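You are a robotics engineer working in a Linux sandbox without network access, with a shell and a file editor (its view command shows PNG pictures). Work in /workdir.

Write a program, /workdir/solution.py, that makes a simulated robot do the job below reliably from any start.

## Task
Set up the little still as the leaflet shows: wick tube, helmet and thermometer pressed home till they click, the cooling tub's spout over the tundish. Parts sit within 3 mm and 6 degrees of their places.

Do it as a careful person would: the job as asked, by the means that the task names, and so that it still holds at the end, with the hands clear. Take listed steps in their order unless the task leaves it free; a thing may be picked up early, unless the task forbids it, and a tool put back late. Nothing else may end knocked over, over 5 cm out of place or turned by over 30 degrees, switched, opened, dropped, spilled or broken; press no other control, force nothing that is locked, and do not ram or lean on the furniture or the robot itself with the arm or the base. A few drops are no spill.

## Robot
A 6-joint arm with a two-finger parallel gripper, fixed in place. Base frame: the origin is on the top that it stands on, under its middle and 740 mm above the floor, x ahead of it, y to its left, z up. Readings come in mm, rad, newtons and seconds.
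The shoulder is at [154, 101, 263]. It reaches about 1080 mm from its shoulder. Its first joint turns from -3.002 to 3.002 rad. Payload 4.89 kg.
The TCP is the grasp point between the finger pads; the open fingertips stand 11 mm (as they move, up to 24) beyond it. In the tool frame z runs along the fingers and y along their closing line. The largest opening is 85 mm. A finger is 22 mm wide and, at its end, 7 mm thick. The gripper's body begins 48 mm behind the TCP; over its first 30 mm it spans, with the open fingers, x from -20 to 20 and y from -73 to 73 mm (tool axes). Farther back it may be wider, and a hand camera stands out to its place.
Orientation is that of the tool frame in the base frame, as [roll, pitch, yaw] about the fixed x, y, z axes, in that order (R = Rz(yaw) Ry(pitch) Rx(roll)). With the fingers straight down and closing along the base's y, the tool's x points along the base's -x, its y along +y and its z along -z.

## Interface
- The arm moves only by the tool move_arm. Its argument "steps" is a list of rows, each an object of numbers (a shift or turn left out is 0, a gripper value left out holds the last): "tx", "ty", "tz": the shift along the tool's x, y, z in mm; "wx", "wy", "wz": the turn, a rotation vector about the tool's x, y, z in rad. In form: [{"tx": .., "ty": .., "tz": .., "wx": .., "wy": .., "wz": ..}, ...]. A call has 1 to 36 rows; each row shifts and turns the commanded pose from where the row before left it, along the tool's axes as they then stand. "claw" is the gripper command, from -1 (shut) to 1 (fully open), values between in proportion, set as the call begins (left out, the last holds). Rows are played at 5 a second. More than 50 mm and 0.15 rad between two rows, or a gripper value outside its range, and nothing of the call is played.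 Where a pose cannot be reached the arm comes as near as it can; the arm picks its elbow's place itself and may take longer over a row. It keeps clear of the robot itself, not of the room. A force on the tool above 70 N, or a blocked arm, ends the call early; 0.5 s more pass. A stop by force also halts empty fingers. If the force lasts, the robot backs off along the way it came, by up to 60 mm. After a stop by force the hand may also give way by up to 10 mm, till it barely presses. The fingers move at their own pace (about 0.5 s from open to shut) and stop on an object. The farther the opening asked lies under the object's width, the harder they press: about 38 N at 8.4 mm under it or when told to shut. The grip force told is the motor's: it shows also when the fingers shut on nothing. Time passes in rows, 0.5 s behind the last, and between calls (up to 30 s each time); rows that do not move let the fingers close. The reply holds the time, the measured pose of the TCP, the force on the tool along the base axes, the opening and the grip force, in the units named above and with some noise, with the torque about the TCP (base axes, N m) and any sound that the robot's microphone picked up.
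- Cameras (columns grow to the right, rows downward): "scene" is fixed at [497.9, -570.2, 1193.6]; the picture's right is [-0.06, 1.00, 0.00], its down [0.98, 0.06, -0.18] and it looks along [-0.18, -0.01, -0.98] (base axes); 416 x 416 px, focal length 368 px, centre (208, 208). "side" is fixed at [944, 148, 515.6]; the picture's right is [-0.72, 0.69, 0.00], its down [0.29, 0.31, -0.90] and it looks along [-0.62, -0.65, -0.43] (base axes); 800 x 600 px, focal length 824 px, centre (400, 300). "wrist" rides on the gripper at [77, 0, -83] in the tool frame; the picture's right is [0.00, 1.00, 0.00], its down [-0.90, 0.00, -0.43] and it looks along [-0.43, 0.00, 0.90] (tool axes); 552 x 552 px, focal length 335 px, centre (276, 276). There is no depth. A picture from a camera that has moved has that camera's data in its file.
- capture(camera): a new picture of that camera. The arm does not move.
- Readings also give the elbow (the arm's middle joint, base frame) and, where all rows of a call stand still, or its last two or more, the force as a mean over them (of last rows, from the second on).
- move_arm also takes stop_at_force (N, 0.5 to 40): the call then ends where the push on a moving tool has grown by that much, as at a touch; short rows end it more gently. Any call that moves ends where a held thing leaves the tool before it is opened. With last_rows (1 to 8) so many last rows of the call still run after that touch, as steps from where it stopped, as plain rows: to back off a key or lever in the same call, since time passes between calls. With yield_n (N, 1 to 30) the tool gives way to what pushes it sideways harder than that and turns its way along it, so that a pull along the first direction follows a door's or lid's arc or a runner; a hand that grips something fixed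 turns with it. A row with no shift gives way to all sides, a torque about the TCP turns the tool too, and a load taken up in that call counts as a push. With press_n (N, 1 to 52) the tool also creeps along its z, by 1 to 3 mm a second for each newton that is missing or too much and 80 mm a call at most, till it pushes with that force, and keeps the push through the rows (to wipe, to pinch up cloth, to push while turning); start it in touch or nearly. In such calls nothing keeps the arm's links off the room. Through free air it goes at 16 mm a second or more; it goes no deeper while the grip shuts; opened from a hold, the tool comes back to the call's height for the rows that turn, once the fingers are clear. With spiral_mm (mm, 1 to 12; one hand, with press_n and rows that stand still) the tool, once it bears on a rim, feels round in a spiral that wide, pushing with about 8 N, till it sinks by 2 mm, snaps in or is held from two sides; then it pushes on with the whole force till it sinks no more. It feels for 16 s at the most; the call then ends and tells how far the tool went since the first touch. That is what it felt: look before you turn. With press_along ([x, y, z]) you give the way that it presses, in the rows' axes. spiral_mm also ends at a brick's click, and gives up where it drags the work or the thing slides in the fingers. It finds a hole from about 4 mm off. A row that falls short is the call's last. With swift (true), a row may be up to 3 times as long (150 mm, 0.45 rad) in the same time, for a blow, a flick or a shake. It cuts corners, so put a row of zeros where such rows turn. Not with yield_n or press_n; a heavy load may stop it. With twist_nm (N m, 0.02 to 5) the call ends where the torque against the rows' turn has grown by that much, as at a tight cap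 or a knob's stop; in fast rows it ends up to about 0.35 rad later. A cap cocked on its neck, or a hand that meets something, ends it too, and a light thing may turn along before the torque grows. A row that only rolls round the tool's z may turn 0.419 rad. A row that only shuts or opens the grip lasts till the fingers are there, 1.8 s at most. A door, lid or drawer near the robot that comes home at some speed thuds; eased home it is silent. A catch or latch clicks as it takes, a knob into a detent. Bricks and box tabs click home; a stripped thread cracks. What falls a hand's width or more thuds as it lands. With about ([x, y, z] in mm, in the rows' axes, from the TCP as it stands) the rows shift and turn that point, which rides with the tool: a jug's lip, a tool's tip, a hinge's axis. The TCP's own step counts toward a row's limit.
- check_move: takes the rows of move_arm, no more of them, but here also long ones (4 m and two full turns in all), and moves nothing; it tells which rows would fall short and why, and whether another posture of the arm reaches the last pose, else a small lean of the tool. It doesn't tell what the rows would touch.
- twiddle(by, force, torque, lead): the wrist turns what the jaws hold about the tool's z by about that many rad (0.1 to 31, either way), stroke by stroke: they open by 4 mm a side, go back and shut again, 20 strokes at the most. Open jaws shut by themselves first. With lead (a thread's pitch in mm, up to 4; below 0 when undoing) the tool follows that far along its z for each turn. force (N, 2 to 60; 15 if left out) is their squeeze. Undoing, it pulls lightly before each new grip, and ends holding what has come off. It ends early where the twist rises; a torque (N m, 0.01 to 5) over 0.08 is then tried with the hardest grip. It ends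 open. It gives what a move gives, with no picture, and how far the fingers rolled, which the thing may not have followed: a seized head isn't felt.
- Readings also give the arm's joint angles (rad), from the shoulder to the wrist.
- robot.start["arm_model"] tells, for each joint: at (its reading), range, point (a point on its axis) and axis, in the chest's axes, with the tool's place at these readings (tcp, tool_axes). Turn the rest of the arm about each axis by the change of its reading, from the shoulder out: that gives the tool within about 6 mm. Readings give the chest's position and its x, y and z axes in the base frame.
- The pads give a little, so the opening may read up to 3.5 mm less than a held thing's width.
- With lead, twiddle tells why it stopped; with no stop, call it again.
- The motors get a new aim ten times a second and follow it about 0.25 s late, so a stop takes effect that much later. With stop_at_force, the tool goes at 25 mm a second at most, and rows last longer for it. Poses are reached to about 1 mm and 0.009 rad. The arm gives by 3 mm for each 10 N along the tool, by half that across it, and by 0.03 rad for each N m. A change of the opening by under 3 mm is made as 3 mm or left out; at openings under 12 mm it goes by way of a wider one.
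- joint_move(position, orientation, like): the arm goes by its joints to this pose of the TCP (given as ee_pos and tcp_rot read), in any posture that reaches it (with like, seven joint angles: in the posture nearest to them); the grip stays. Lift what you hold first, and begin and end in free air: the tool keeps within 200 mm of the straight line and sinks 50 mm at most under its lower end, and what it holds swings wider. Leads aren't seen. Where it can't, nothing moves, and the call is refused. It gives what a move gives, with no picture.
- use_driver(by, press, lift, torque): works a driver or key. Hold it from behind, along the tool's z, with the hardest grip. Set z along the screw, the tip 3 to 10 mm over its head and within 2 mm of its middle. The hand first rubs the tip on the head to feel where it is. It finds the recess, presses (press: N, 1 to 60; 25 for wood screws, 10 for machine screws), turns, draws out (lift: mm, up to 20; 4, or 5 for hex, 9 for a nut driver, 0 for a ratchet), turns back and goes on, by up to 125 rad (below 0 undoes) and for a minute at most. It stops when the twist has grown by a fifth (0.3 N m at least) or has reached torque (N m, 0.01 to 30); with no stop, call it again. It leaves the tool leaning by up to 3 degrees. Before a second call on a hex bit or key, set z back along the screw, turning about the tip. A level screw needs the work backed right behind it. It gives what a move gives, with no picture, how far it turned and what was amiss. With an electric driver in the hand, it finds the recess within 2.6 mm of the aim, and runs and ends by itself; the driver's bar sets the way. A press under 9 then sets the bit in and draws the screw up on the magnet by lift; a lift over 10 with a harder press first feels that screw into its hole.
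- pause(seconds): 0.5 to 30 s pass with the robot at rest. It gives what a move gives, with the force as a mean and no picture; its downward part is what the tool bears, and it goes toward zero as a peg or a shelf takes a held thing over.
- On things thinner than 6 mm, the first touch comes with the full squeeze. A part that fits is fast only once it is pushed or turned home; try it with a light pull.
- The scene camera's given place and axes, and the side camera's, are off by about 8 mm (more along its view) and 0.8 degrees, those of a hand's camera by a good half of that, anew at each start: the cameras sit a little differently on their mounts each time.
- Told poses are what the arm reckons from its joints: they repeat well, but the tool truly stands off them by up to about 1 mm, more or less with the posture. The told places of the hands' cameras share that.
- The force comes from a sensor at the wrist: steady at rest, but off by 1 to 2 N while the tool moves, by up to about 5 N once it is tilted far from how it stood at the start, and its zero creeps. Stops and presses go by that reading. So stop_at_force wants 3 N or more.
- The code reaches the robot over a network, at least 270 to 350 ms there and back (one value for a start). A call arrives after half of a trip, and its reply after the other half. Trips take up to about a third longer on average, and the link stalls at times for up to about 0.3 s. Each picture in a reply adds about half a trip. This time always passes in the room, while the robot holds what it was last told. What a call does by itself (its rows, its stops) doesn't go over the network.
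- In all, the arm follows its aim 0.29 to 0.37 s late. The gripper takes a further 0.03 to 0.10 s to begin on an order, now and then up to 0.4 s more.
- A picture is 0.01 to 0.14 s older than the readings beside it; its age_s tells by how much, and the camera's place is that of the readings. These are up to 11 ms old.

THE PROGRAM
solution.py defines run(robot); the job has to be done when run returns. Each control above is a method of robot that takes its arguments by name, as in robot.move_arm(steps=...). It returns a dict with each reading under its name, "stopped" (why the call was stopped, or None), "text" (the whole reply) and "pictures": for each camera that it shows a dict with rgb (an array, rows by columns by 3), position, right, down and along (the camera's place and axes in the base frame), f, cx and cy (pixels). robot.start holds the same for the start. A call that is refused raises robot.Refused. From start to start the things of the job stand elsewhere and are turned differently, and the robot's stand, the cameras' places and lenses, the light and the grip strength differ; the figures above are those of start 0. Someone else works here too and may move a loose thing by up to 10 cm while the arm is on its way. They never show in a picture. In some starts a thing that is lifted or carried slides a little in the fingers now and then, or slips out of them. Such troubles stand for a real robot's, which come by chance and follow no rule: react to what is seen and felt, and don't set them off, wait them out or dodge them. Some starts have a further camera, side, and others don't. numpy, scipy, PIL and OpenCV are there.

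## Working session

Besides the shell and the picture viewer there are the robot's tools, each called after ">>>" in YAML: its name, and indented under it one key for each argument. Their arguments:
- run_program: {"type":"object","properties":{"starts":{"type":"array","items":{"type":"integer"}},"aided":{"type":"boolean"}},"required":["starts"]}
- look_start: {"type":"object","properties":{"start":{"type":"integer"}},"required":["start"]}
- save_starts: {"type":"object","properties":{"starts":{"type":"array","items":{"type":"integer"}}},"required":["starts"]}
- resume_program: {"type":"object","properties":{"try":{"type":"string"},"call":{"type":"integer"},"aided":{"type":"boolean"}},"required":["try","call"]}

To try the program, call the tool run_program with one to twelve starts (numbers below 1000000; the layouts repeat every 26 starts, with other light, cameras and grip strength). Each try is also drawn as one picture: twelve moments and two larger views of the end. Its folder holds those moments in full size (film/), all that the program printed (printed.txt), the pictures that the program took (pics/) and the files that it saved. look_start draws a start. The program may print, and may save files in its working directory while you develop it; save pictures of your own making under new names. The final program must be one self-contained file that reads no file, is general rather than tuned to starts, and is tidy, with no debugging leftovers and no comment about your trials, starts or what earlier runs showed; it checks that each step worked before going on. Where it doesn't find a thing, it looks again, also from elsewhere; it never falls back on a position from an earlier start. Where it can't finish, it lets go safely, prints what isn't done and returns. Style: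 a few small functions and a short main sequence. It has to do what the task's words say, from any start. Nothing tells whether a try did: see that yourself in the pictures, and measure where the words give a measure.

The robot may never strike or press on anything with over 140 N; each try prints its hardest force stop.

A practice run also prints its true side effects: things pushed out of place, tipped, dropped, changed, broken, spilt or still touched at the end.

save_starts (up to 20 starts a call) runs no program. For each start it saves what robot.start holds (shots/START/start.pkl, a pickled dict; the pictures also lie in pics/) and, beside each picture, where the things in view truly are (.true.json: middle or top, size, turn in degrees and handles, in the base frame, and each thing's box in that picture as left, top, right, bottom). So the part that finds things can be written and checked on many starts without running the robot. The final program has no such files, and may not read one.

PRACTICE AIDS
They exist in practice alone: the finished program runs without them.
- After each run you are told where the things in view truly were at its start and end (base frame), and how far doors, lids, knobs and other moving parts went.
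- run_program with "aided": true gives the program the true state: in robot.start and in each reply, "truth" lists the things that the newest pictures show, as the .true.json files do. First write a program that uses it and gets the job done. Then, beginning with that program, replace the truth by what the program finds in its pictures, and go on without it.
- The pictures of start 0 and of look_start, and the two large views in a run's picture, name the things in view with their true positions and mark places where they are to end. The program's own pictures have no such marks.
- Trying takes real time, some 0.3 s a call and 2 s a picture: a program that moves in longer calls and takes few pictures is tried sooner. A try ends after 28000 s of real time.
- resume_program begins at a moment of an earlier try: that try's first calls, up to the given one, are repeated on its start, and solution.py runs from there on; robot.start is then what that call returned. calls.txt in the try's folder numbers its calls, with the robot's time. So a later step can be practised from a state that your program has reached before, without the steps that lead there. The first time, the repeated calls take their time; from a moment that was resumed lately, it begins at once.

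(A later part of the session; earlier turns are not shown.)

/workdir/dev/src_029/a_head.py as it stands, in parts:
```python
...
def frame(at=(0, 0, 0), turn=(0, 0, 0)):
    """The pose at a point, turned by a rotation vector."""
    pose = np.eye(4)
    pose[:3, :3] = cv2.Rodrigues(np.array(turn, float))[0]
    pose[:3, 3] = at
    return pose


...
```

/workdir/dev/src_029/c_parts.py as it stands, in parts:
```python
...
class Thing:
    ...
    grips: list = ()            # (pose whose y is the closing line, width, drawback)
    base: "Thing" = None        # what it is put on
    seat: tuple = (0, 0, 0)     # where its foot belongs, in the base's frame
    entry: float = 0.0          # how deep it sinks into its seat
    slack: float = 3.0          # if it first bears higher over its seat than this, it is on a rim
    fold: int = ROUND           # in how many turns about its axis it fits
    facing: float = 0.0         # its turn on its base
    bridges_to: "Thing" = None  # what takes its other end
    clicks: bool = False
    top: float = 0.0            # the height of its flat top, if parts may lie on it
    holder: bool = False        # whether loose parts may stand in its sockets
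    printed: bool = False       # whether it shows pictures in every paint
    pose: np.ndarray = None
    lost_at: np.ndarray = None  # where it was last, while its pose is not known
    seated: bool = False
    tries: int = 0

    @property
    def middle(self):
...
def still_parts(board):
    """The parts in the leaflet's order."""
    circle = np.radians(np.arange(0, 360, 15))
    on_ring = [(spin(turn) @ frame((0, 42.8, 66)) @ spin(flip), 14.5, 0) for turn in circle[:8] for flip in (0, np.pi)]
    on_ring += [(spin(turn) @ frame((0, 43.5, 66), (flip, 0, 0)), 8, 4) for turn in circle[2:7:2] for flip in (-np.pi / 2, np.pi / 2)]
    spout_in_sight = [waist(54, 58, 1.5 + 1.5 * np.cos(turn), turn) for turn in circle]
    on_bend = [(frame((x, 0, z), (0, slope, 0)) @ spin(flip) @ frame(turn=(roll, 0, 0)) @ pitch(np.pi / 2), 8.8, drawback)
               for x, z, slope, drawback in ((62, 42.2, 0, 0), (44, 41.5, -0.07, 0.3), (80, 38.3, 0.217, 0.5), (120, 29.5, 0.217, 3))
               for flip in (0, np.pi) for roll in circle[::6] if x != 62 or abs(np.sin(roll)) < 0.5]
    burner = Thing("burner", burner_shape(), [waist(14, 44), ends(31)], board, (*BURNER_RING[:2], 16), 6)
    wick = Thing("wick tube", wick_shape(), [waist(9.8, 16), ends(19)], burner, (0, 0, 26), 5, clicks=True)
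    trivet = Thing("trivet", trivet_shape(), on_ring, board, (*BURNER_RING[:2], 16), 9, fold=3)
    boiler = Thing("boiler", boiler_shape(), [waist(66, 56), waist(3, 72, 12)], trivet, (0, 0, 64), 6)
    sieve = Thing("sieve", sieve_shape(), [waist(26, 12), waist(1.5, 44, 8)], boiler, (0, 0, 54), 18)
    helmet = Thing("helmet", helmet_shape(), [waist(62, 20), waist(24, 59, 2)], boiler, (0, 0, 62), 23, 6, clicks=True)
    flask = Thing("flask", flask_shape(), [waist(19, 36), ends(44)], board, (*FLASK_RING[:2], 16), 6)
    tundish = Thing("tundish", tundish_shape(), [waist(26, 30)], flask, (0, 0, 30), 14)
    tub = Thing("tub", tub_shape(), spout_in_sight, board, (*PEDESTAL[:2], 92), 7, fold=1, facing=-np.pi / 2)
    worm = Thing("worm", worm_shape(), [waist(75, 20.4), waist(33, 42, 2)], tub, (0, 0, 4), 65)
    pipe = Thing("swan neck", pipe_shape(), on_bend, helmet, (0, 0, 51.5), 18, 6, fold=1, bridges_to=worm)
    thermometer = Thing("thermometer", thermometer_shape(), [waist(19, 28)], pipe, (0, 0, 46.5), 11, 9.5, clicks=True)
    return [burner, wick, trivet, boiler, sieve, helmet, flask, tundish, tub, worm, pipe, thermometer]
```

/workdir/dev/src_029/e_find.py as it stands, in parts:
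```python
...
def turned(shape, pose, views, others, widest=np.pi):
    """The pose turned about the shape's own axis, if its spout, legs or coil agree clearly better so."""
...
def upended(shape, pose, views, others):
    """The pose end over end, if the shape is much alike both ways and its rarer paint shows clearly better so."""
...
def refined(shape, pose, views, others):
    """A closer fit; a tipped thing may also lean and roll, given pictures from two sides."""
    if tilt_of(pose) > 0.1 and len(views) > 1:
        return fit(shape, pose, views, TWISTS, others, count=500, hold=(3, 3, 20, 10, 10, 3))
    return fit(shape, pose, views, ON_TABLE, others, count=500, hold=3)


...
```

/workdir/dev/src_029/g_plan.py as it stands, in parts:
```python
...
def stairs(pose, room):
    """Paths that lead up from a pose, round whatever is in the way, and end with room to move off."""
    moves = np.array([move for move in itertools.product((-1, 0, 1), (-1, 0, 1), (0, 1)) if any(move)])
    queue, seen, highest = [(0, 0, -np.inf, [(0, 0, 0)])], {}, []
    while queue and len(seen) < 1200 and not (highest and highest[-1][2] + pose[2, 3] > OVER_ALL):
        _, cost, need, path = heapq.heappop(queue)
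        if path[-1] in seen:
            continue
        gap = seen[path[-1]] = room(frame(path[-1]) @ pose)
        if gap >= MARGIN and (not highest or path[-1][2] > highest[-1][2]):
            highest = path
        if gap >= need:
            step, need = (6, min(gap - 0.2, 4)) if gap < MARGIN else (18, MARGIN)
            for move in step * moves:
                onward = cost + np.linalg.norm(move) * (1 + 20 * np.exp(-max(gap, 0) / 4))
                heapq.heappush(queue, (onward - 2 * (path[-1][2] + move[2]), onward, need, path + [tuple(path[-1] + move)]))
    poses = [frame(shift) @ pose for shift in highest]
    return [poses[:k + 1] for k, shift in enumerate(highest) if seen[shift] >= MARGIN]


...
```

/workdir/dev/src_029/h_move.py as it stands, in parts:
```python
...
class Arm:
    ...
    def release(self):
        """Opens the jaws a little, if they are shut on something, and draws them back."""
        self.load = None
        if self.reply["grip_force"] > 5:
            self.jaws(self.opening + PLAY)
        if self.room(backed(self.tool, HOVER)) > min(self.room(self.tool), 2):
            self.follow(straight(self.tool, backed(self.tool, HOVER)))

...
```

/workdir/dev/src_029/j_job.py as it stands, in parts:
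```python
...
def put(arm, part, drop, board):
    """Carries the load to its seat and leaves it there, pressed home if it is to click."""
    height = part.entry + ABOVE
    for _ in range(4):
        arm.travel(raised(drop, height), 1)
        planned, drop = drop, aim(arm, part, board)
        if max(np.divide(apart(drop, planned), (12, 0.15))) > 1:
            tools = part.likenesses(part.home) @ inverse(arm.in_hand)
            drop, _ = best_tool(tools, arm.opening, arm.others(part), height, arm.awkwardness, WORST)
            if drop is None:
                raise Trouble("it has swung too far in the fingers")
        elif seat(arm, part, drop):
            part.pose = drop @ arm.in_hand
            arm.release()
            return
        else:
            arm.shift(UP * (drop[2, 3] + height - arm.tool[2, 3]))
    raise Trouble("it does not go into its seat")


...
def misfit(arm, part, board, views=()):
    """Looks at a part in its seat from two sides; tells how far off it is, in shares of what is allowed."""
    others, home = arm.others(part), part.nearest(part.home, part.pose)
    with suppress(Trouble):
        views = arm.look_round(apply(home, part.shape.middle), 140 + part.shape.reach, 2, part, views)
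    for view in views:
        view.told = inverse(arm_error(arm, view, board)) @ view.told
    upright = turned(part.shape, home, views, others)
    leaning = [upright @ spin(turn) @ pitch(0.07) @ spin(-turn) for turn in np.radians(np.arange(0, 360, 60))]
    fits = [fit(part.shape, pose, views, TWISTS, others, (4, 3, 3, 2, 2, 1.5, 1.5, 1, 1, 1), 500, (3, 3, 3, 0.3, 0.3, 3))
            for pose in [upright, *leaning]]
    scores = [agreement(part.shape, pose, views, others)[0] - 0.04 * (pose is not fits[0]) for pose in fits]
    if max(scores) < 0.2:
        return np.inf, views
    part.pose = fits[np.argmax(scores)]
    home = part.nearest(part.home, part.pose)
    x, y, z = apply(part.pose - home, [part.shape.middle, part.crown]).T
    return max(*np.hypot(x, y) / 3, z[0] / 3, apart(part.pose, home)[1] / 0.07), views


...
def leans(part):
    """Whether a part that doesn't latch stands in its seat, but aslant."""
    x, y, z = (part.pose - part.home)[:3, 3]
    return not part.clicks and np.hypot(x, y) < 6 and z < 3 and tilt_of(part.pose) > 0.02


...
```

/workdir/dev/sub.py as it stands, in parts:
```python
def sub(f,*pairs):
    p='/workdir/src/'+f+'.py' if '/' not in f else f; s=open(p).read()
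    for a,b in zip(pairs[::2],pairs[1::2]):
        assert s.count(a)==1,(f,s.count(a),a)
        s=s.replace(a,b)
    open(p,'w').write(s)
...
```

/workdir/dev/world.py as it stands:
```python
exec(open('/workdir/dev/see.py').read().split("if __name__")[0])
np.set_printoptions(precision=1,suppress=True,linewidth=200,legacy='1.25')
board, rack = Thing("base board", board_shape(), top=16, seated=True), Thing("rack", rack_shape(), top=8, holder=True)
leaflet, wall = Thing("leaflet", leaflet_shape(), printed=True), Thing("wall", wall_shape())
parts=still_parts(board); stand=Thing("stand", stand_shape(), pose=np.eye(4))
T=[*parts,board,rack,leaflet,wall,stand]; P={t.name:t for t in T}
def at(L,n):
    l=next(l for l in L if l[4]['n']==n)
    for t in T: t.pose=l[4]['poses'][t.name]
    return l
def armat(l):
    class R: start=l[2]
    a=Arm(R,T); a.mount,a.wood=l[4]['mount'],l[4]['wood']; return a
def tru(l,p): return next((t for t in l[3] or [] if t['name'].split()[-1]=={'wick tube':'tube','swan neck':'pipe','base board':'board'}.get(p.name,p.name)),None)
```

```bash
cd /workdir && cat src/f_arm.py src/h_move.py src/i_look.py
```

```text
# ---------------------------------------------------------------- the arm's geometry

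SHOULDER = np.array([60.0, 0.0, 263.0])
UPPER_ARM, FOREARM, WRIST_ASIDE, WRIST_AHEAD, HAND = 425.0, 392.0, 134.0, 100.0, 242.0
JOINT_LOW = np.array([-2.9, -0.9, 0.2, -1.05, 0.35, -2.9])
JOINT_HIGH = np.array([2.9, 1.9, 2.72, 4.6, 2.8, 2.9])
WIDE = 85.0
LENS = frame((77.1, 0, -83.6)) @ pitch(-np.arcsin(0.43)) @ spin(np.pi / 2)


def arm_chain(joints):
    """The tool's pose at these joint angles, and the places of the joints from the elbow out."""
    swing, shoulder, elbow, wrist, side, roll = joints
    upper = frame(SHOULDER) @ spin(swing) @ pitch(shoulder)
    fore = upper @ frame((0, 7, UPPER_ARM)) @ pitch(elbow)
    first = fore @ frame((0, 0, FOREARM)) @ pitch(-wrist)
    second = first @ frame((0, WRIST_ASIDE - 7, 0))
    third = second @ frame((WRIST_AHEAD, 0, 0), (-side, 0, 0))
    tool = third @ frame(turn=(-np.pi / 2, 0, 0)) @ frame((0, 0, HAND)) @ spin(roll + np.pi)
    return tool, np.array([pose[:3, 3] for pose in (fore @ frame((0, 130, 0)), fore, first, second, third, backed(tool, 160))])


def arm_joints(tool, slack=0.0):
    """The elbow-up joint angles for a tool pose, or None where it is out of comfortable reach."""
    x, y, z = apply(tool, (0, 0, -HAND)) - SHOULDER
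    if np.hypot(x, y) < WRIST_ASIDE + 20:
        return None
    swing = wrap(np.arctan2(y, x) - np.arcsin(WRIST_ASIDE / np.hypot(x, y)))
    axes = spin(-swing)[:3, :3] @ tool[:3, :3]
    side, lean = np.arccos(axes[1, 2]), np.arctan2(-axes[0, 2], -axes[2, 2])
    out = np.sqrt(x * x + y * y - WRIST_ASIDE ** 2) - WRIST_AHEAD * np.cos(lean)
    high = z + WRIST_AHEAD * np.sin(lean)
    bend = (out ** 2 + high ** 2 - UPPER_ARM ** 2 - FOREARM ** 2) / (2 * UPPER_ARM * FOREARM)
    if abs(bend) > 1:
        return None
    elbow = np.arccos(bend)
    shoulder = np.arctan2(out, high) - np.arctan2(FOREARM * np.sin(elbow), UPPER_ARM + FOREARM * bend)
    ahead = np.array([np.cos(lean), 0, -np.sin(lean)]) @ axes
    joints = np.array([swing, shoulder, elbow, shoulder + elbow - lean, side, np.arctan2(ahead[1], -ahead[0])])
    return joints if np.all((joints > JOINT_LOW - slack) & (joints < JOINT_HIGH + slack)) else None


def fingertip(opening):
    """How far the fingertips stand beyond the tool point."""
    return np.interp(opening, (0, 15, 30, 50, 70, 85), (23.9, 24.3, 23.8, 21.0, 16.3, 11.0))


def hand_boxes(opening):
    """(low corner, high corner) of the boxes that make up the hand's +y half, in the tool frame."""
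    gap, tip = opening / 2, fingertip(opening)
    return np.array([[(-8, gap, tip - 38), (8, gap + 7.5, tip)],
                     [(-11, gap, tip - 38), (11, gap + 7.5, tip - 2.5)],
                     [(-7.5, gap, tip - 38), (7.5, gap + 15, tip - 7)],
                     [(-14, gap, tip - 48), (14, gap + 21, tip - 38)],
                     [(-20, gap - 6, -95), (20, gap + 33, tip - 48)],
                     [(-20, 0, -95), (20, 45, -48)],
                     [(-38, 0, -150), (38, 55, -78)],
                     [(20, 0, -115), (102, 22, -66)]])


@cache
def hand_corners(opening, boxes=8):
    """The corners of the hand's first boxes, on both sides."""
    picks = np.array(list(itertools.product((0, 1), repeat=3)))
    corners = hand_boxes(opening)[:boxes, picks, np.arange(3)]
    return np.vstack([corners, corners * (1, -1, 1)])


@cache
def hand_balls(opening):
    """Balls (x, y, z, radius) that cover the hand's surface, in the tool frame."""
    groups = []
    for (low, high), step, radius in zip(hand_boxes(opening), (3, 3, 4, 6, 8, 10, 10, 10), (0, 0, 0, 2, 4, 5, 6, 6)):
        axes = [np.linspace(a, b, int((b - a) / step) + 2) for a, b in zip(low, high)]
        grid = np.stack(np.meshgrid(*axes), axis=-1).reshape(-1, 3)
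        skin = grid[((grid == low) | (grid == high)).any(axis=1)]
        groups.append(np.c_[skin, np.full(len(skin), radius)])
    return np.vstack(groups + [group * (1, -1, 1, 1) for group in groups])


def arm_balls(joints):
    """Balls that cover the elbow, the forearm and the wrist, with a margin."""
    housing, elbow, *wrist = arm_chain(joints)[1]
    centres = np.vstack([housing, np.linspace(elbow, wrist[0], 7), wrist[1:], (wrist[-2] + wrist[-1]) / 2])
    return np.c_[centres, [85, 80] + [66] * 6 + [68, 64, 52, 56]]


def placed(pose, balls):
    return np.c_[apply(pose, balls[:, :3]), balls[:, 3]]


def gaps(balls, things):
    """How far the balls stay from the table, and from each of the things near them."""
    centres, radii = balls[:, :3], balls[:, 3]
    low, high = centres.min(0) - radii.max(), centres.max(0) + radii.max()
    found = [np.min(centres[:, 2] - radii)]
    for thing in things:
        middle, reach = thing.middle, thing.shape.reach + 25
        if np.linalg.norm(middle - np.clip(middle, low, high)) < reach:
            back = inverse(thing.pose)
            local = apply(back, centres)
            span = (thing.shape.middle - thing.shape.low + 25) + radii[:, None]
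            near = np.all(np.abs(local - thing.shape.middle) < span, axis=1)
            found.append(np.min(thing.shape.distance(local[near]) - radii[near], initial=25))
    return np.array(found)


# ---------------------------------------------------------------- moving

class Arm:
    """The robot, what it holds, and the things that it knows of."""

    def __init__(self, robot, things):
        self.robot, self.reply, self.things = robot, robot.start, things
        self.opening = WIDE
        self.load = self.in_hand = self.plan = None
        self.mount, self.wood = np.eye(4), None
        self.floor = -np.inf        # the tool stays above this while things are unaccounted for
        self.shunned = []           # tool poses that did not work out
        self.heard = ""

    @property
    def tool(self):
        return frame(self.reply["ee_pos"], Rotation.from_euler("xyz", self.reply["tcp_rot"]).as_rotvec())

    @property
    def force(self):
        return np.array(self.reply["wrist_force"])

    @property
    def clicked(self):
        """Whether something has snapped home and not popped out again."""
        return max(self.heard.rfind("snap"), self.heard.rfind("click")) > self.heard.rfind("pop")

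    @property
    def missing(self):
        return [thing for thing in self.things if thing.base and thing.pose is None]

    @property
    def loose(self):
        return [thing for thing in self.others() if thing.base and not thing.seated]

    def others(self, *left_out):
        return [thing for thing in self.things if thing.pose is not None and thing not in left_out]

    def room(self, tool):
        """The least gap round the arm and its load at a tool pose."""
        things = self.others(self.load)
        gap = min(body_gaps(tool, self.opening, things).min(), tool[2, 3] - self.floor + MARGIN)
        if self.load and gap > 0:
            gap = min(gap, gaps(load_balls(self.load.shape, tool @ self.in_hand), things).min())
        return gap

    def awkwardness(self, tool):
        cost = posture_cost(tool, np.delete(self.reply["joint angles"], 2))
        return cost + sum(5 * np.exp(-np.dot(apart(tool, failed), (1 / 60, 2))) for failed in self.shunned if cost < np.inf)

    def play(self, poses, **options):
        """Plays the steps between the poses; tells why they stopped early, if they did."""
        steps = [(*(inverse(a) @ b)[:3, 3], *turn_between(a, b)) for a, b in zip(poses, poses[1:])]
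        rows = [dict(zip(("tx", "ty", "tz", "wx", "wy", "wz"), map(float, step))) for step in steps]
        for first in range(0, len(rows), 36):
            try:
                self.reply = self.robot.move_arm(steps=rows[first:first + 36], **options)
            except self.robot.Refused as refusal:
                raise Trouble(f"a move was refused: {refusal}") from refusal
            self.heard += str(self.reply.get("heard", ""))
            if self.load:
                self.load.pose = self.tool @ self.in_hand
                if self.reply["gripper_width"] < self.opening - 5:
                    self.load.lose()
                    self.load = None
                    raise Trouble("it slipped out of the fingers")
            if self.reply["stopped"]:
                break
        return self.reply["stopped"]

    def follow(self, way):
        """Runs along a way, easing in and out."""
        count = int(1.6 * strides(way, 30 if self.load else 44)) + 1
        shares = (1 - np.cos(np.linspace(0, np.pi, count + 1))) / 2
        stopped = self.play([way(s) for s in shares])
        if stopped:
            raise Trouble(f"the arm was stopped: {stopped}")

    def shift(self, offset):
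        self.follow(straight(self.tool, frame(offset) @ self.tool))

    def settle(self, goal, within=0.3):
        """Takes out what is left between the tool and its goal."""
        for _ in range(4):
            distance, angle = apart(self.tool, goal)
            if distance < within and angle < within / 100:
                return
            if distance > 40:
                break
            self.follow(straight(self.tool, goal))
        if apart(self.tool, goal)[0] > within + 1.5:
            raise Trouble("the arm does not get there")

    def travel(self, goal, within=3.0):
        route = find_route(self.tool, goal, self.room)
        if route is None:
            raise Trouble("there is no free way")
        for way in route:
            if strides(way, 1) > 1:
                self.follow(way)
        self.settle(goal, within)

    def rise_to(self, height):
        with suppress(Trouble):
            if self.tool[2, 3] < height:
                self.travel(raised(self.tool, height - self.tool[2, 3]))

    def feel(self, goal, force, step=3.0):
        """Goes straight to the goal, stopping at a touch; tells whether there was one."""
        way = straight(self.tool, goal)
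        return self.play([way(s) for s in np.linspace(0, 1, strides(way, step) + 1)], stop_at_force=force)

    def jaws(self, opening):
        self.opening = min(opening, WIDE)
        self.play([np.eye(4)] * 4, claw=2 * self.opening / WIDE - 1)

    def approach(self, tool, opening):
        """Goes to where the hand faces a pose with the jaws this far open; they are no wider on the way."""
        self.jaws(min(self.opening, opening))
        self.travel(backed(tool, HOVER), 1)
        self.jaws(opening)

    def grip(self, part, width):
        """Shuts the jaws on a part that stands between them."""
        self.jaws(0)
        self.opening = self.reply["gripper_width"]
        if abs(self.opening - width) > 4.5:
            raise Trouble("the jaws did not take it")
        self.load, self.in_hand = part, inverse(self.tool) @ part.pose

    def release(self):
        """Opens the jaws a little, if they are shut on something, and draws them back."""
        self.load = None
        if self.reply["grip_force"] > 5:
            self.jaws(self.opening + PLAY)
        if self.room(backed(self.tool, HOVER)) > min(self.room(self.tool), 2):
            self.follow(straight(self.tool, backed(self.tool, HOVER)))

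    def look(self):
        picture = self.robot.capture(camera="wrist")["pictures"]["wrist"]
        return View(picture, self.mount, self.reply["gripper_width"], self.wood)

    def look_at(self, point, distance, earlier=(), slope=1.13, side=None, subject=None):
        """A view of a point from a free spot, away from the earlier ones, and not past other things."""
        options, costs, others = [], [], self.others(subject)
        for turn, rise, farther in itertools.product(np.radians(np.arange(0, 360, 20)), (1.5, 1.3, 1.13, 0.95, 0.8), (0, 35, 90)):
            camera = frame(point) @ spin(turn) @ pitch(-rise - np.pi / 2) @ frame((0, 0, -distance - farther), (0, 0, -np.pi / 2))
            alike = sum(np.exp(-np.linalg.norm(camera[:3, 2] - unit(point - view.pose[:3, 3])) / 0.3) for view in earlier)
            aside = 0 if side is None else 3 * abs(wrap(turn - side))
            options.append(camera @ inverse(LENS))
            costs.append(self.awkwardness(options[-1]) + 8 * abs(rise - slope) + 12 * alike + aside + farther / 12)

        def drawback(tool, _):
            if self.room(tool) < MARGIN + 4 or body_gaps(tool, 20, self.others()).min() < MARGIN:
                return np.inf
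            return 10 * hidden(point + grid(8, 8, 8).reshape(-1, 3), (tool @ LENS)[:3, 3], others).mean()

        tool, _ = cheapest(options, costs, drawback, np.inf)
        if tool is None:
            raise Trouble("there is no spot to look from")
        self.travel(tool, 10)
        return self.look()

    def look_round(self, point, distance, count, subject=None, views=()):
        """Views of a point from several sides, added to those that there are."""
        views = list(views)
        while len(views) < count:
            views.append(self.look_at(point, distance, views, subject=subject))
        return views


# ---------------------------------------------------------------- looking round

OVER_LEAFLET, OVER_PARTS = 305.0, 120.0     # heights at which the tool clears these
TABLE = (540, 285)                          # half the length and width that parts lie in, round the board
SURVEYS = ((330, (-90, 70)), (330, (200, 330)), (280, (-130, 20)))      # from how far, and along which rows


def board_in(view, shape, spot):
    """(agreement, pose) of the base board in a view whose camera may sit higher or lower than told."""
    found = sightings(shape, Clues([view], frame(spot), (330, 330), 5, []), [], rests(shape)[:1], 3)
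    poses = [fit(shape, pose, [view], TWISTS[[0, 1, 2, 5]], spans=(8, 6, 4, 3, 2, 1, 1)) for _, pose in found[:4]]
    return max(((agreement(shape, pose, [view], [])[0], raised(pose, -pose[2, 3])) for pose in poses),
               key=lambda sighting: sighting[0], default=(0, None))


def find_board(arm, board, scene):
    """Finds the base board from high over the spot that the scene camera watches, or from round it."""
    eye, along = scene.pose[:3, 3], scene.pose[:3, 2]
    for offset in sorted(grid(150, 150, 150).reshape(-1, 3), key=np.linalg.norm):
        spot = eye - along * eye[2] / along[2] + offset
        with suppress(Trouble):
            view = arm.look_at(spot, 500, slope=1.5)
            score, pose = board_in(view, board.shape, spot)
            if score > 0.38:
                board.pose, arm.wood = pose, view.wood
                return view
    raise Trouble("the base board is not in sight")


def find_leaflet(arm, leaflet, board, views):
    """Finds the leaflet, which stands behind the board and faces it."""
    behind, turns = board.pose @ frame((0, 270, 0)), np.radians(np.arange(-15, 16, 3))
    for x in (0, -200, 200):
        with suppress(Trouble):
            views.append(arm.look_at(apply(board.pose, (x, 200, 100)), 540, slope=0.95, side=heading(-board.pose[:3, 1])))
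        score, pose = combed(leaflet.shape, views, behind, (420, 60), turns)
        if score > 0.25:
            break
    leaflet.pose = pose


def calibrate_on(arm, board, views, offsets):
    """Finds how the camera sits on the hand, and just where the board lies; the fit starts from each of the offsets."""
    spans = (12, 8, 6, 4, 3, 2, 1.5, 1) * 2
    fits = [calibrate(board.shape, board.pose, arm.mount @ frame(offset), views, spans) for offset in offsets]
    score, board.pose, arm.mount = max(fits, key=lambda result: result[0])
    if score < 0.35:
        raise Trouble("the base board does not show as it should")
    for view in views:
        view.mount = arm.mount


def circle_board(arm, board):
    """Views of the board's ends from four sides."""
    views, ahead = [], heading(board.pose[:3, 0])
    for quarter, x in enumerate((70, -70, -70, 70)):
        side = ahead + (quarter + 0.5) * np.pi / 2
        views.append(arm.look_at(apply(board.pose, (x, 0, 30)), 260, views, slope=(1.13, 1.3)[quarter % 2], side=side))
    return views


def survey(arm, board, distance, rows):
    """Views that cover the table in rows along the board."""
    views = []
    for row, y in enumerate(rows):
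        for x in np.arange(-400, 401, 200) * (-1) ** row:
            with suppress(Trouble):
                views.append(arm.look_at(apply(board.pose, (x, y, 0)), distance, slope=1.5, side=heading(y * board.pose[:3, 1])))
    return views


def find_rack(arm, rack, pipe, board, views):
    """Finds the rack by the swan neck that stands in it."""
    known = arm.others()
    found = sightings(pipe.shape, Clues(views, board.pose, TABLE, 3, known), known, [raised(rests(pipe.shape)[0], rack.top)], 3)
    if found and found[0][0] > 0.35:
        pipe.pose = found[0][1]
        pipe.pose = fit(pipe.shape, pipe.pose, best_views(views, pipe.middle), ON_TABLE, known, count=500)
        rack.pose = raised(pipe.pose, -pipe.pose[2, 3])


def in_dispute(arm, views):
    """The loose parts in whose places a missing one shows well, too."""
    def has_rival(part):
        near, others = best_views(views, part.middle), arm.others(part)
        clues = Clues(near, frame(part.middle * (1, 1, 0)), (30, 30), 3, others)
        return near and any(found and found[0][0] > 0.42 for found in all_sightings(arm.missing, clues, others, 1).values())

    return [part for part in arm.loose if arm.missing and has_rival(part)]


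def look_closer(arm, spot):
    """Finds whichever missing parts lie at a spot, from close by."""
    reach = max(part.shape.reach for part in arm.missing)
    arm.floor = min(OVER_PARTS, 40 + 2 * reach)
    with suppress(Trouble):
        near = arm.look_round(spot, min(145 + 2 * reach, 300), 3)
        identify(arm.missing, near, frame(spot * (1, 1, 0)), (20 + reach, 20 + reach), arm.others(), 0.28, 2)


def find_parts(arm, views, patch, half_sizes):
    """Finds missing parts in the views, with closer looks wherever one may be or may have been taken for another."""
    identify(arm.missing, views, patch, half_sizes, arm.others(), 0.5, 4)
    identify(arm.missing, views, patch, half_sizes, arm.others(), 0.45, 10)
    for part in in_dispute(arm, views):
        part.lose()
        look_closer(arm, part.lost_at)
    visited, visits = [], 4 + len(arm.missing)
    for hunch in identify(arm.missing, views, patch, half_sizes, arm.others(), 0.45, 10):
        if arm.missing and len(visited) < visits and all(np.linalg.norm(hunch - place) > 35 for place in visited):
            visited.append(hunch)
            look_closer(arm, hunch)


def find_everything(arm, board, rack, leaflet, wall, parts):
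    """Maps the table and calibrates the camera."""
    scene = View(arm.robot.start["pictures"]["scene"])
    arm.floor = OVER_LEAFLET
    high = find_board(arm, board, scene)
    wall.pose = board.pose @ frame((0, 460, 0))
    find_leaflet(arm, leaflet, board, [scene, high])
    arm.floor = OVER_PARTS
    views = [high, *circle_board(arm, board)]
    calibrate_on(arm, board, views, itertools.product((-9, 0, 9), repeat=3))
    for distance, rows in SURVEYS:
        if rack.pose is None:
            views += survey(arm, board, distance, rows)
            calibrate_on(arm, board, views, [(0, 0, 0)])
            find_rack(arm, rack, next(part for part in parts if part.bridges_to), board, views)
    leaflet.pose = fit(leaflet.shape, leaflet.pose, views, ON_TABLE, spans=(6, 4, 2, 1))
    find_parts(arm, views, board.pose, TABLE)
    arm.floor = -np.inf
    for part in parts:
        search(arm, part, board)


def matched(part, views, others, gripped=False):
    """The pose that suits the views best, near the one that the part was thought to have."""
    shifts = (grid(2, 2, 0.5) if gripped else grid(6, 6, 1)).reshape(-1, 3)
    scores = agreement(part.shape, part.pose, views, others, shifts) - 0.015 * np.linalg.norm(shifts, axis=1)
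    pose = turned(part.shape, frame(shifts[scores.argmax()]) @ part.pose, views, others, 0.14 if gripped else np.pi)
    return refined(part.shape, pose if gripped else upended(part.shape, pose, views, others), views, others)


def should_show(part, views, others):
    """Whether enough of a part's place is open to one of the views to judge by."""
    return any(len(view.outline(part.shape, part.pose, others, 120)[0]) > 25 for view in views)


def locate(part, views, others, gripped=False):
    """Fits a part to some views, or fails if the last one should show it about where it was and doesn't."""
    if should_show(part, views[-1:], others):
        pose = matched(part, views, others, gripped)
        if agreement(part.shape, pose, views[-1:], others)[0] < (0.2 if gripped else 0.15):
            raise Trouble("it is not where it was")
        part.pose = pose


def lose_moved(arm, views, spot):
    """Forgets the places of the loose parts near a spot that plainly aren't there any more; tells if there are any."""
    def is_gone(part, others):
        shifts = grid(4, 4, 2).reshape(-1, 3)
        return should_show(part, views, others) and agreement(part.shape, part.pose, views, others, shifts).max() < 0.06

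    gone = [part for part in arm.loose if np.linalg.norm((part.middle - spot)[:2]) < 200 and is_gone(part, arm.others(part))]
    for part in gone:
        part.lose()
    return bool(gone)


def find_in_seat(arm, part):
    """Finds a part that has fallen into its seat, or nearly."""
    views, others = arm.look_round(apply(part.home, part.shape.middle), 170 + part.shape.reach, 3), arm.others()
    pose = jogged(part.shape, part.home, views, others, 3)
    if agreement(part.shape, pose, views, others)[0] > 0.35:
        part.pose = pose


def find_nearby(arm, part):
    """Looks round the place where a part was last, for it and for any other that has been moved."""
    spot = (part.lost_at if part.pose is None else part.middle) * (1, 1, 0)
    views = arm.look_round(spot, 300, 3)
    lose_moved(arm, views, spot)
    find_parts(arm, views, frame(spot), (200, 200))


def find_anywhere(arm, board, distance, rows):
    find_parts(arm, survey(arm, board, distance, rows), board.pose @ frame((0, np.mean(rows), 0)), TABLE)


def from_above(arm, way, *details):
    """Tries a way of finding parts, with the tool kept clear of them wherever they may be."""
    arm.rise_to(OVER_PARTS)
    arm.floor = OVER_PARTS
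    with suppress(Trouble):
        way(arm, *details)
    arm.floor = -np.inf


def search(arm, part, board):
    """Finds a part if it is missing: in its seat if it fell near there, round where it was last, or all over the table."""
    ways = [(find_anywhere, board, distance, rows) for distance, rows in SURVEYS]
    if part.lost_at is not None:
        over_seat = part.due and np.linalg.norm((part.lost_at - apply(part.home, part.shape.middle))[:2]) < 50 + part.shape.reach
        ways = [(find_in_seat, part)] * int(over_seat) + [(find_nearby, part)] + ways
    for way in ways:
        if part.pose is None:
            from_above(arm, *way)


def study(arm, part, board):
    """Finds just how a part lies, by close views from three sides."""
    search(arm, part, board)
    if part.pose is None:
        raise Trouble(f"the {part.name} is nowhere in sight")
    with suppress(Trouble):
        views, others = arm.look_round(part.middle, 150 + part.shape.reach, 3, part), arm.others(part)
        part.pose = jogged(part.shape, matched(part, views, others), views, others)
        if agreement(part.shape, part.pose, views, others)[0] < 0.27:
            part.lose()
```

```bash
cd /workdir && cat dev/sub.py && cat dev/first.py && cat dev/build.sh
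```

```text
def sub(f,*pairs):
    p='/workdir/src/'+f+'.py' if '/' not in f else f; s=open(p).read()
    for a,b in zip(pairs[::2],pairs[1::2]):
        assert s.count(a)==1,(f,s.count(a),a)
        s=s.replace(a,b)
    open(p,'w').write(s)
def between(f,a,b=None):
    s=open('/workdir/src/'+f+'.py').read(); i=s.index(a); return s[i:s.index(b,i)] if b else s[i:]
# first.py starts... : can the first move be planned?
exec(open('/workdir/dev/world.py').read())
for s in sys.argv[1:]:
    class R: start=pickle.load(open(f'/workdir/shots/{s}/start.pkl','rb'))
    for t in T: t.pose=None
    stand.pose=np.eye(4); arm=Arm(R,T); arm.floor=OVER_LEAFLET; pic=R.start['pictures']['scene']
    eye,along=np.array(pic['position']),np.array(pic['along']); spot=eye-along*eye[2]/along[2]
    got=[]
    def travel(goal,w): got.append(find_route(arm.tool,goal,arm.room) is not None)
    arm.travel=travel; arm.look=lambda:None
    try: arm.look_at(spot,500,slope=1.5)
    except Trouble as e: got.append(str(e))
    j=np.delete(R.start['joint angles'],2)
    print(s,got,arm.tool[:3,3].round(),'room',round(arm.room(arm.tool),1),(j*10).round(),flush=True)
#!/bin/bash
# build.sh [extra files]: concatenates src/*.py (+extras) into solution.py
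cd /workdir; cat src/*.py "$@" | python -c "import sys; open('solution.py','w').write(sys.stdin.read().rstrip()+'\n')"; python -m py_compile solution.py && wc -l solution.py
Tipped at start (start mod 26): tundish 60deg (8); worm 30deg(3), 90 (4,7,8,14,22,24); wick 90 (10); thermometer 48 (4,8), 180 (23); on rack z=8: tundish 16,23; wick 5; thermo 14,19; worm lying 8
Robot stand differs in 19, 21, 33, 35. Far parts (r up to 1044) need outward tilt. UR5e: axis1 at (60,0), z263, 425, 392, d4 134, d5 100, tool 242.
move_arm returns no pictures; capture returns no pose. No torch/gcc. dev/m.py = montage -> view/
claw is a call argument. Commanded pose persists between calls (after force stop it lies where the tool got). Fingertip beyond TCP: w85:11, 70:16.3, 50:21, 30:23.9, 0:23.9. Table z=0.
Files >40MB get lost on restarts; run pics may vanish too. Truth 'centre' is bbox centre (tub body = centre+17*(-sin yaw,cos yaw); spout along local -y).
Grip widths: burner 44, boiler neck 56, sieve knob 11.7, helmet collar 20, flask 36, tundish 30, worm collar 20.5, thermo 27.5, trivet ring radial 12.8, pipe 8.8
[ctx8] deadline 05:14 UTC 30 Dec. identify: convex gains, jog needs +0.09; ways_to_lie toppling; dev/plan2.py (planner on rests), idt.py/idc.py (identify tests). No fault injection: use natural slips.
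Run 018 (spy, aided flag; 8,5,7,11,16,21,24,13): all complete. src snapshot dev/src_018
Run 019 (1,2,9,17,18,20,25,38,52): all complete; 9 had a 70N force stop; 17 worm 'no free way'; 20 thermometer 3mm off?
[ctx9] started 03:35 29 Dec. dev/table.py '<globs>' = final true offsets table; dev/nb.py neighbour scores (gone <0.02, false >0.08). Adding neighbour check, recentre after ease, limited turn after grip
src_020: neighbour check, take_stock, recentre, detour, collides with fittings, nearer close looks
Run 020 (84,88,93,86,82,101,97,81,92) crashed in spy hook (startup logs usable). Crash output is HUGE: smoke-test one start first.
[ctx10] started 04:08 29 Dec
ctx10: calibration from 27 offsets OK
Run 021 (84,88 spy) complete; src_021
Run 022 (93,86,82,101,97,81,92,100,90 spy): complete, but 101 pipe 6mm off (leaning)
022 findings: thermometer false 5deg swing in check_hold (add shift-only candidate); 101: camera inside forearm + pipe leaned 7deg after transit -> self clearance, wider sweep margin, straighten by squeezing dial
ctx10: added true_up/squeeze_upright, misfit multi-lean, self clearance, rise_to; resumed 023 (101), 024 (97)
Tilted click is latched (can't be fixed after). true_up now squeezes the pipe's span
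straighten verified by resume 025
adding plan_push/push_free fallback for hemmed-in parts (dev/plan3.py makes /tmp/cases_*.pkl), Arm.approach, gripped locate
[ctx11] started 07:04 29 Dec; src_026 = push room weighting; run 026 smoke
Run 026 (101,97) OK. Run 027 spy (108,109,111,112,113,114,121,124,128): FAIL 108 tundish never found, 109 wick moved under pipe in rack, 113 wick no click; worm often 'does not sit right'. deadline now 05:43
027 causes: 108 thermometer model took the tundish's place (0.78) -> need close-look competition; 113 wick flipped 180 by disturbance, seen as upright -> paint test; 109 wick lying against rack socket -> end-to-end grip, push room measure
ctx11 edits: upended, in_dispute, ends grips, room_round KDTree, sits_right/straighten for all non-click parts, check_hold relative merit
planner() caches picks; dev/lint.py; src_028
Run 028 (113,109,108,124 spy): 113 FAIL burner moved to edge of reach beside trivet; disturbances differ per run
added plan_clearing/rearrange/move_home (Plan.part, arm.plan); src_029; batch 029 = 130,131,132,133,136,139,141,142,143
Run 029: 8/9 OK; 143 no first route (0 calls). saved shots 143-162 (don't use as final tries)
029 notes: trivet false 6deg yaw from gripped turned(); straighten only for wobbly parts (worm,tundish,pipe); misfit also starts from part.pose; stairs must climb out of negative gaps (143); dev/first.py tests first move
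```

```bash
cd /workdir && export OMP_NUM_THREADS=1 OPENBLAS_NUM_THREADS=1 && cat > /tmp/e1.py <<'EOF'
exec(open('/workdir/dev/sub.py').read())
sub('g_plan',
"""                heapq.heappush(queue, (onward - 2 * (path[-1][2] + move[2]), onward, need, path + [tuple(path[-1] + move)]))
""",
"""                promise = 2 * (path[-1][2] + move[2]) + 200 * min(gap, 0)
                heapq.heappush(queue, (onward - promise, onward, need, path + [tuple(path[-1] + move)]))
""")
sub('i_look',
"""    pose = turned(part.shape, frame(shifts[scores.argmax()]) @ part.pose, views, others, 0.14 if gripped else np.pi)
    return refined(part.shape, pose if gripped else upended(part.shape, pose, views, others), views, others)
""",
"""    pose = frame(shifts[scores.argmax()]) @ part.pose
    if not gripped:
        pose = upended(part.shape, turned(part.shape, pose, views, others), views, others)
    elif part.fold == 1:
        pose = turned(part.shape, pose, views, others, 0.14)
    return refined(part.shape, pose, views, others)
""")
sub('c_parts',
"""    clicks: bool = False
""","""    clicks: bool = False
    wobbly: bool = False        # whether it can lean in its seat
""",
"flask, (0, 0, 30), 14)","flask, (0, 0, 30), 14, wobbly=True)",
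"tub, (0, 0, 4), 65)","tub, (0, 0, 4), 65, wobbly=True)",
"18, 6, fold=1, bridges_to=worm)","18, 6, fold=1, bridges_to=worm, wobbly=True)")
sub('j_job',
"""    \"\"\"Whether a part that doesn't latch stands in its seat, but aslant.\"\"\"
""","""    \"\"\"Whether a part stands in its seat, but aslant.\"\"\"
""",
"return not part.clicks and np.hypot(x, y) < 6 and z < 3","return part.wobbly and np.hypot(x, y) < 6 and z < 3",
"for pose in [upright, *leaning]]","for pose in [upright, part.pose, *leaning]]",
"""            part.pose = drop @ arm.in_hand
            arm.release()
""","""            arm.release()
""")
EOF
python /tmp/e1.py && grep -n "part.pose = drop" src/*.py; timeout 500 python dev/first.py 143 148 161 19 21 33 0 > /tmp/first.txt; cat /tmp/first.txt
```

```text
143 [True] [ -47. -558.  307.] room -26.6 [-20.   2.  17.  19.  16. -20.]
148 [True] [  13. -477.  294.] room -15.6 [-20.  -0.  20.  20.  16. -20.]
161 [True] [ 504. -148.  284.] room -6.9 [-6. -0. 20. 20. 16. -6.]
19 [True] [449. 361. 370.] room 25.0 [ 5.  1. 17. 18. 16.  5.]
21 [True] [ 382. -457.  362.] room 25.0 [-12.   1.  16.  18.  16. -12.]
33 [True] [624. 153. 308.] room 16.5 [ 0.  2. 17. 19. 16.  0.]
0 [True] [ 543. -267.  383.] room 25.0 [-7.  1. 16. 17. 16. -7.]
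```

```bash
cd /workdir && awk 'length>120 {print FILENAME":"FNR": "length": "$0}' src/*.py
```

```text
src/c_parts.py:17: 122:     screws = [lathe([(4.1, 16), (4.1, 17.7), (0, 17.7)], PALE, (x, y, 0)) for x in (-125.6, 125.6) for y in (-65.5, 65.5)]
src/c_parts.py:83: 123:     return Shape(lathe([(0, 0), (17.8, 0), (18, 1.5), (18, 26), (9, 36.3), (9, 44), (4.8, 44), (4.8, 30), (0, 30)], GREEN))
src/c_parts.py:189: 134:     on_ring += [(spin(turn) @ frame((0, 43.5, 66), (flip, 0, 0)), 8, 4) for turn in circle[2:7:2] for flip in (-np.pi / 2, np.pi / 2)]
src/c_parts.py:191: 122:     on_bend = [(frame((x, 0, z), (0, slope, 0)) @ spin(flip) @ frame(turn=(roll, 0, 0)) @ pitch(np.pi / 2), 8.8, drawback)
src/c_parts.py:192: 133:                for x, z, slope, drawback in ((62, 42.2, 0, 0), (44, 41.5, -0.07, 0.3), (80, 38.3, 0.217, 0.5), (120, 29.5, 0.217, 3))
src/d_view.py:54: 122:         rgb[burnt, channel] = np.maximum(rgb[burnt, channel], rgb[burnt, channel + 1] * wood[channel] / wood[channel + 1])
src/d_view.py:94: 124:         self.told[:3, :3] = Rotation.from_matrix(np.transpose([picture[k] for k in ("right", "down", "along")])).as_matrix()
src/e_find.py:106: 139:             yield [frame(places[k] - self.patch[:3, 3]) @ self.patch @ ways[k] for k in np.argsort(local.max(axis=1))[::-1][:240 // spots]]
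src/e_find.py:136: 133:             return np.concatenate([np.sum((view.pixels(apply(inverse(view.told @ seat) @ move, points)) - targets) * normals, axis=1)
src/e_find.py:146: 124:     return sorted((view for view in views if view.open_to(point[None], [])[0]), key=lambda view: -view.scale(point))[:count]
src/e_find.py:153: 124:     poses = [pose @ spin(turn) for turn in sorted(np.linspace(-widest, widest, 11 + 2 * int(40 * widest / np.pi)), key=abs)]
src/e_find.py:177: 132:     poses = [fit(shape, frame(shifts[scores[k].argmax()]) @ poses[k], views, ON_TABLE) for k in np.argsort(-scores.max(axis=1))[:8]]
src/e_find.py:231: 128:     return any(np.mean((thing.shape.distance(apply(inverse(thing.pose), points)) < 2.5) & (points[:, 2] > thing.top + 3)) > 0.12
src/e_find.py:261: 121:             score = max(agreement(part.shape, plain, near, known)[0], agreement(part.shape, pose, near, known)[0] - 0.09)
src/f_arm.py:20: 127:     return tool, np.array([pose[:3, 3] for pose in (fore @ frame((0, 130, 0)), fore, first, second, third, backed(tool, 160))])
src/g_plan.py:27: 121:     """The gaps round the hand, the arm and between camera and forearm; a negative one where the pose is out of reach."""
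src/g_plan.py:79: 122:     for lean, depth, aside in itertools.product(np.radians(np.arange(0, 360, 15)), (10, 7, 5, 3, 1.5), (0, -3, 3, -6, 6)):
src/g_plan.py:128: 128:         return best_tool(picks, width, things, lift, awkwardness, WORST) if fits_in_hand(part, grasp, width) else (None, np.inf)
src/g_plan.py:198: 125:             found.append((plan.cost + 8 * (way is not rest) + (onward.cost if onward else WORST + 20 * tilt_of(rest)), plan))
src/g_plan.py:213: 121:         aside = [not hinders(replace(other, pose=frame(spot - other.middle * (1, 1, 0)) @ other.pose)) for spot in spots]
src/g_plan.py:214: 125:         if plan := plan_regrip(other, spots[aside], [thing for thing in (part, *things) if thing is not other], awkwardness):
src/g_plan.py:229: 130:         rooms = [gaps(placed(frame(step * way + 3 * UP), cloud), things)[1:].min(initial=25) for step in np.linspace(0, PUSH, 10)]
src/g_plan.py:306: 134:     pairs = sorted(itertools.product(stairs(start, room), stairs(goal, room)), key=lambda pair: pair[0][-1][2, 3] + pair[1][-1][2, 3])
src/h_move.py:49: 124:         return cost + sum(5 * np.exp(-np.dot(apart(tool, failed), (1 / 60, 2))) for failed in self.shunned if cost < np.inf)
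src/h_move.py:146: 130:         for turn, rise, farther in itertools.product(np.radians(np.arange(0, 360, 20)), (1.5, 1.3, 1.13, 0.95, 0.8), (0, 35, 90)):
src/h_move.py:147: 130:             camera = frame(point) @ spin(turn) @ pitch(-rise - np.pi / 2) @ frame((0, 0, -distance - farther), (0, 0, -np.pi / 2))
src/h_move.py:148: 122:             alike = sum(np.exp(-np.linalg.norm(camera[:3, 2] - unit(point - view.pose[:3, 3])) / 0.3) for view in earlier)
src/i_look.py:35: 122:             views.append(arm.look_at(apply(board.pose, (x, 200, 100)), 540, slope=0.95, side=heading(-board.pose[:3, 1])))
src/i_look.py:68: 129:                 views.append(arm.look_at(apply(board.pose, (x, y, 0)), distance, slope=1.5, side=heading(y * board.pose[:3, 1])))
src/i_look.py:75: 128:     found = sightings(pipe.shape, Clues(views, board.pose, TABLE, 3, known), known, [raised(rests(pipe.shape)[0], rack.top)], 3)
src/i_look.py:87: 124:         return near and any(found and found[0][0] > 0.42 for found in all_sightings(arm.missing, clues, others, 1).values())
src/i_look.py:169: 125:     gone = [part for part in arm.loose if np.linalg.norm((part.middle - spot)[:2]) < 200 and is_gone(part, arm.others(part))]
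src/i_look.py:205: 123:     """Finds a part if it is missing: in its seat if it fell near there, round where it was last, or all over the table."""
src/i_look.py:208: 129:         over_seat = part.due and np.linalg.norm((part.lost_at - apply(part.home, part.shape.middle))[:2]) < 50 + part.shape.reach
src/j_job.py:56: 122:     return fit(board.shape, board.pose, [view], ON_TABLE[:2], arm.others(board), count=900, hold=10) @ inverse(board.pose)
src/j_job.py:62: 124:     return replace(thing, pose=fit(portion, error @ thing.pose, views, ON_TABLE[:2], arm.others(thing), count=400, hold=20))
src/j_job.py:69: 125:     base = sighted(arm, part.base, part.seat + UP * part.entry, 22 + part.shape.half[1], [view], arm_error(arm, view, board))
src/j_job.py:138: 129:     tools = [frame(top) @ spin(turn) @ pitch(np.pi) @ frame((0, 0, -fingertip(0))) for turn in np.radians(np.arange(0, 360, 15))]
src/j_job.py:161: 121:     fits = [fit(part.shape, pose, views, TWISTS, others, (4, 3, 3, 2, 2, 1.5, 1.5, 1, 1, 1), 500, (3, 3, 3, 0.3, 0.3, 3))
src/j_job.py:336: 122:     board, rack = Thing("base board", board_shape(), top=16, seated=True), Thing("rack", rack_shape(), top=8, holder=True)
```

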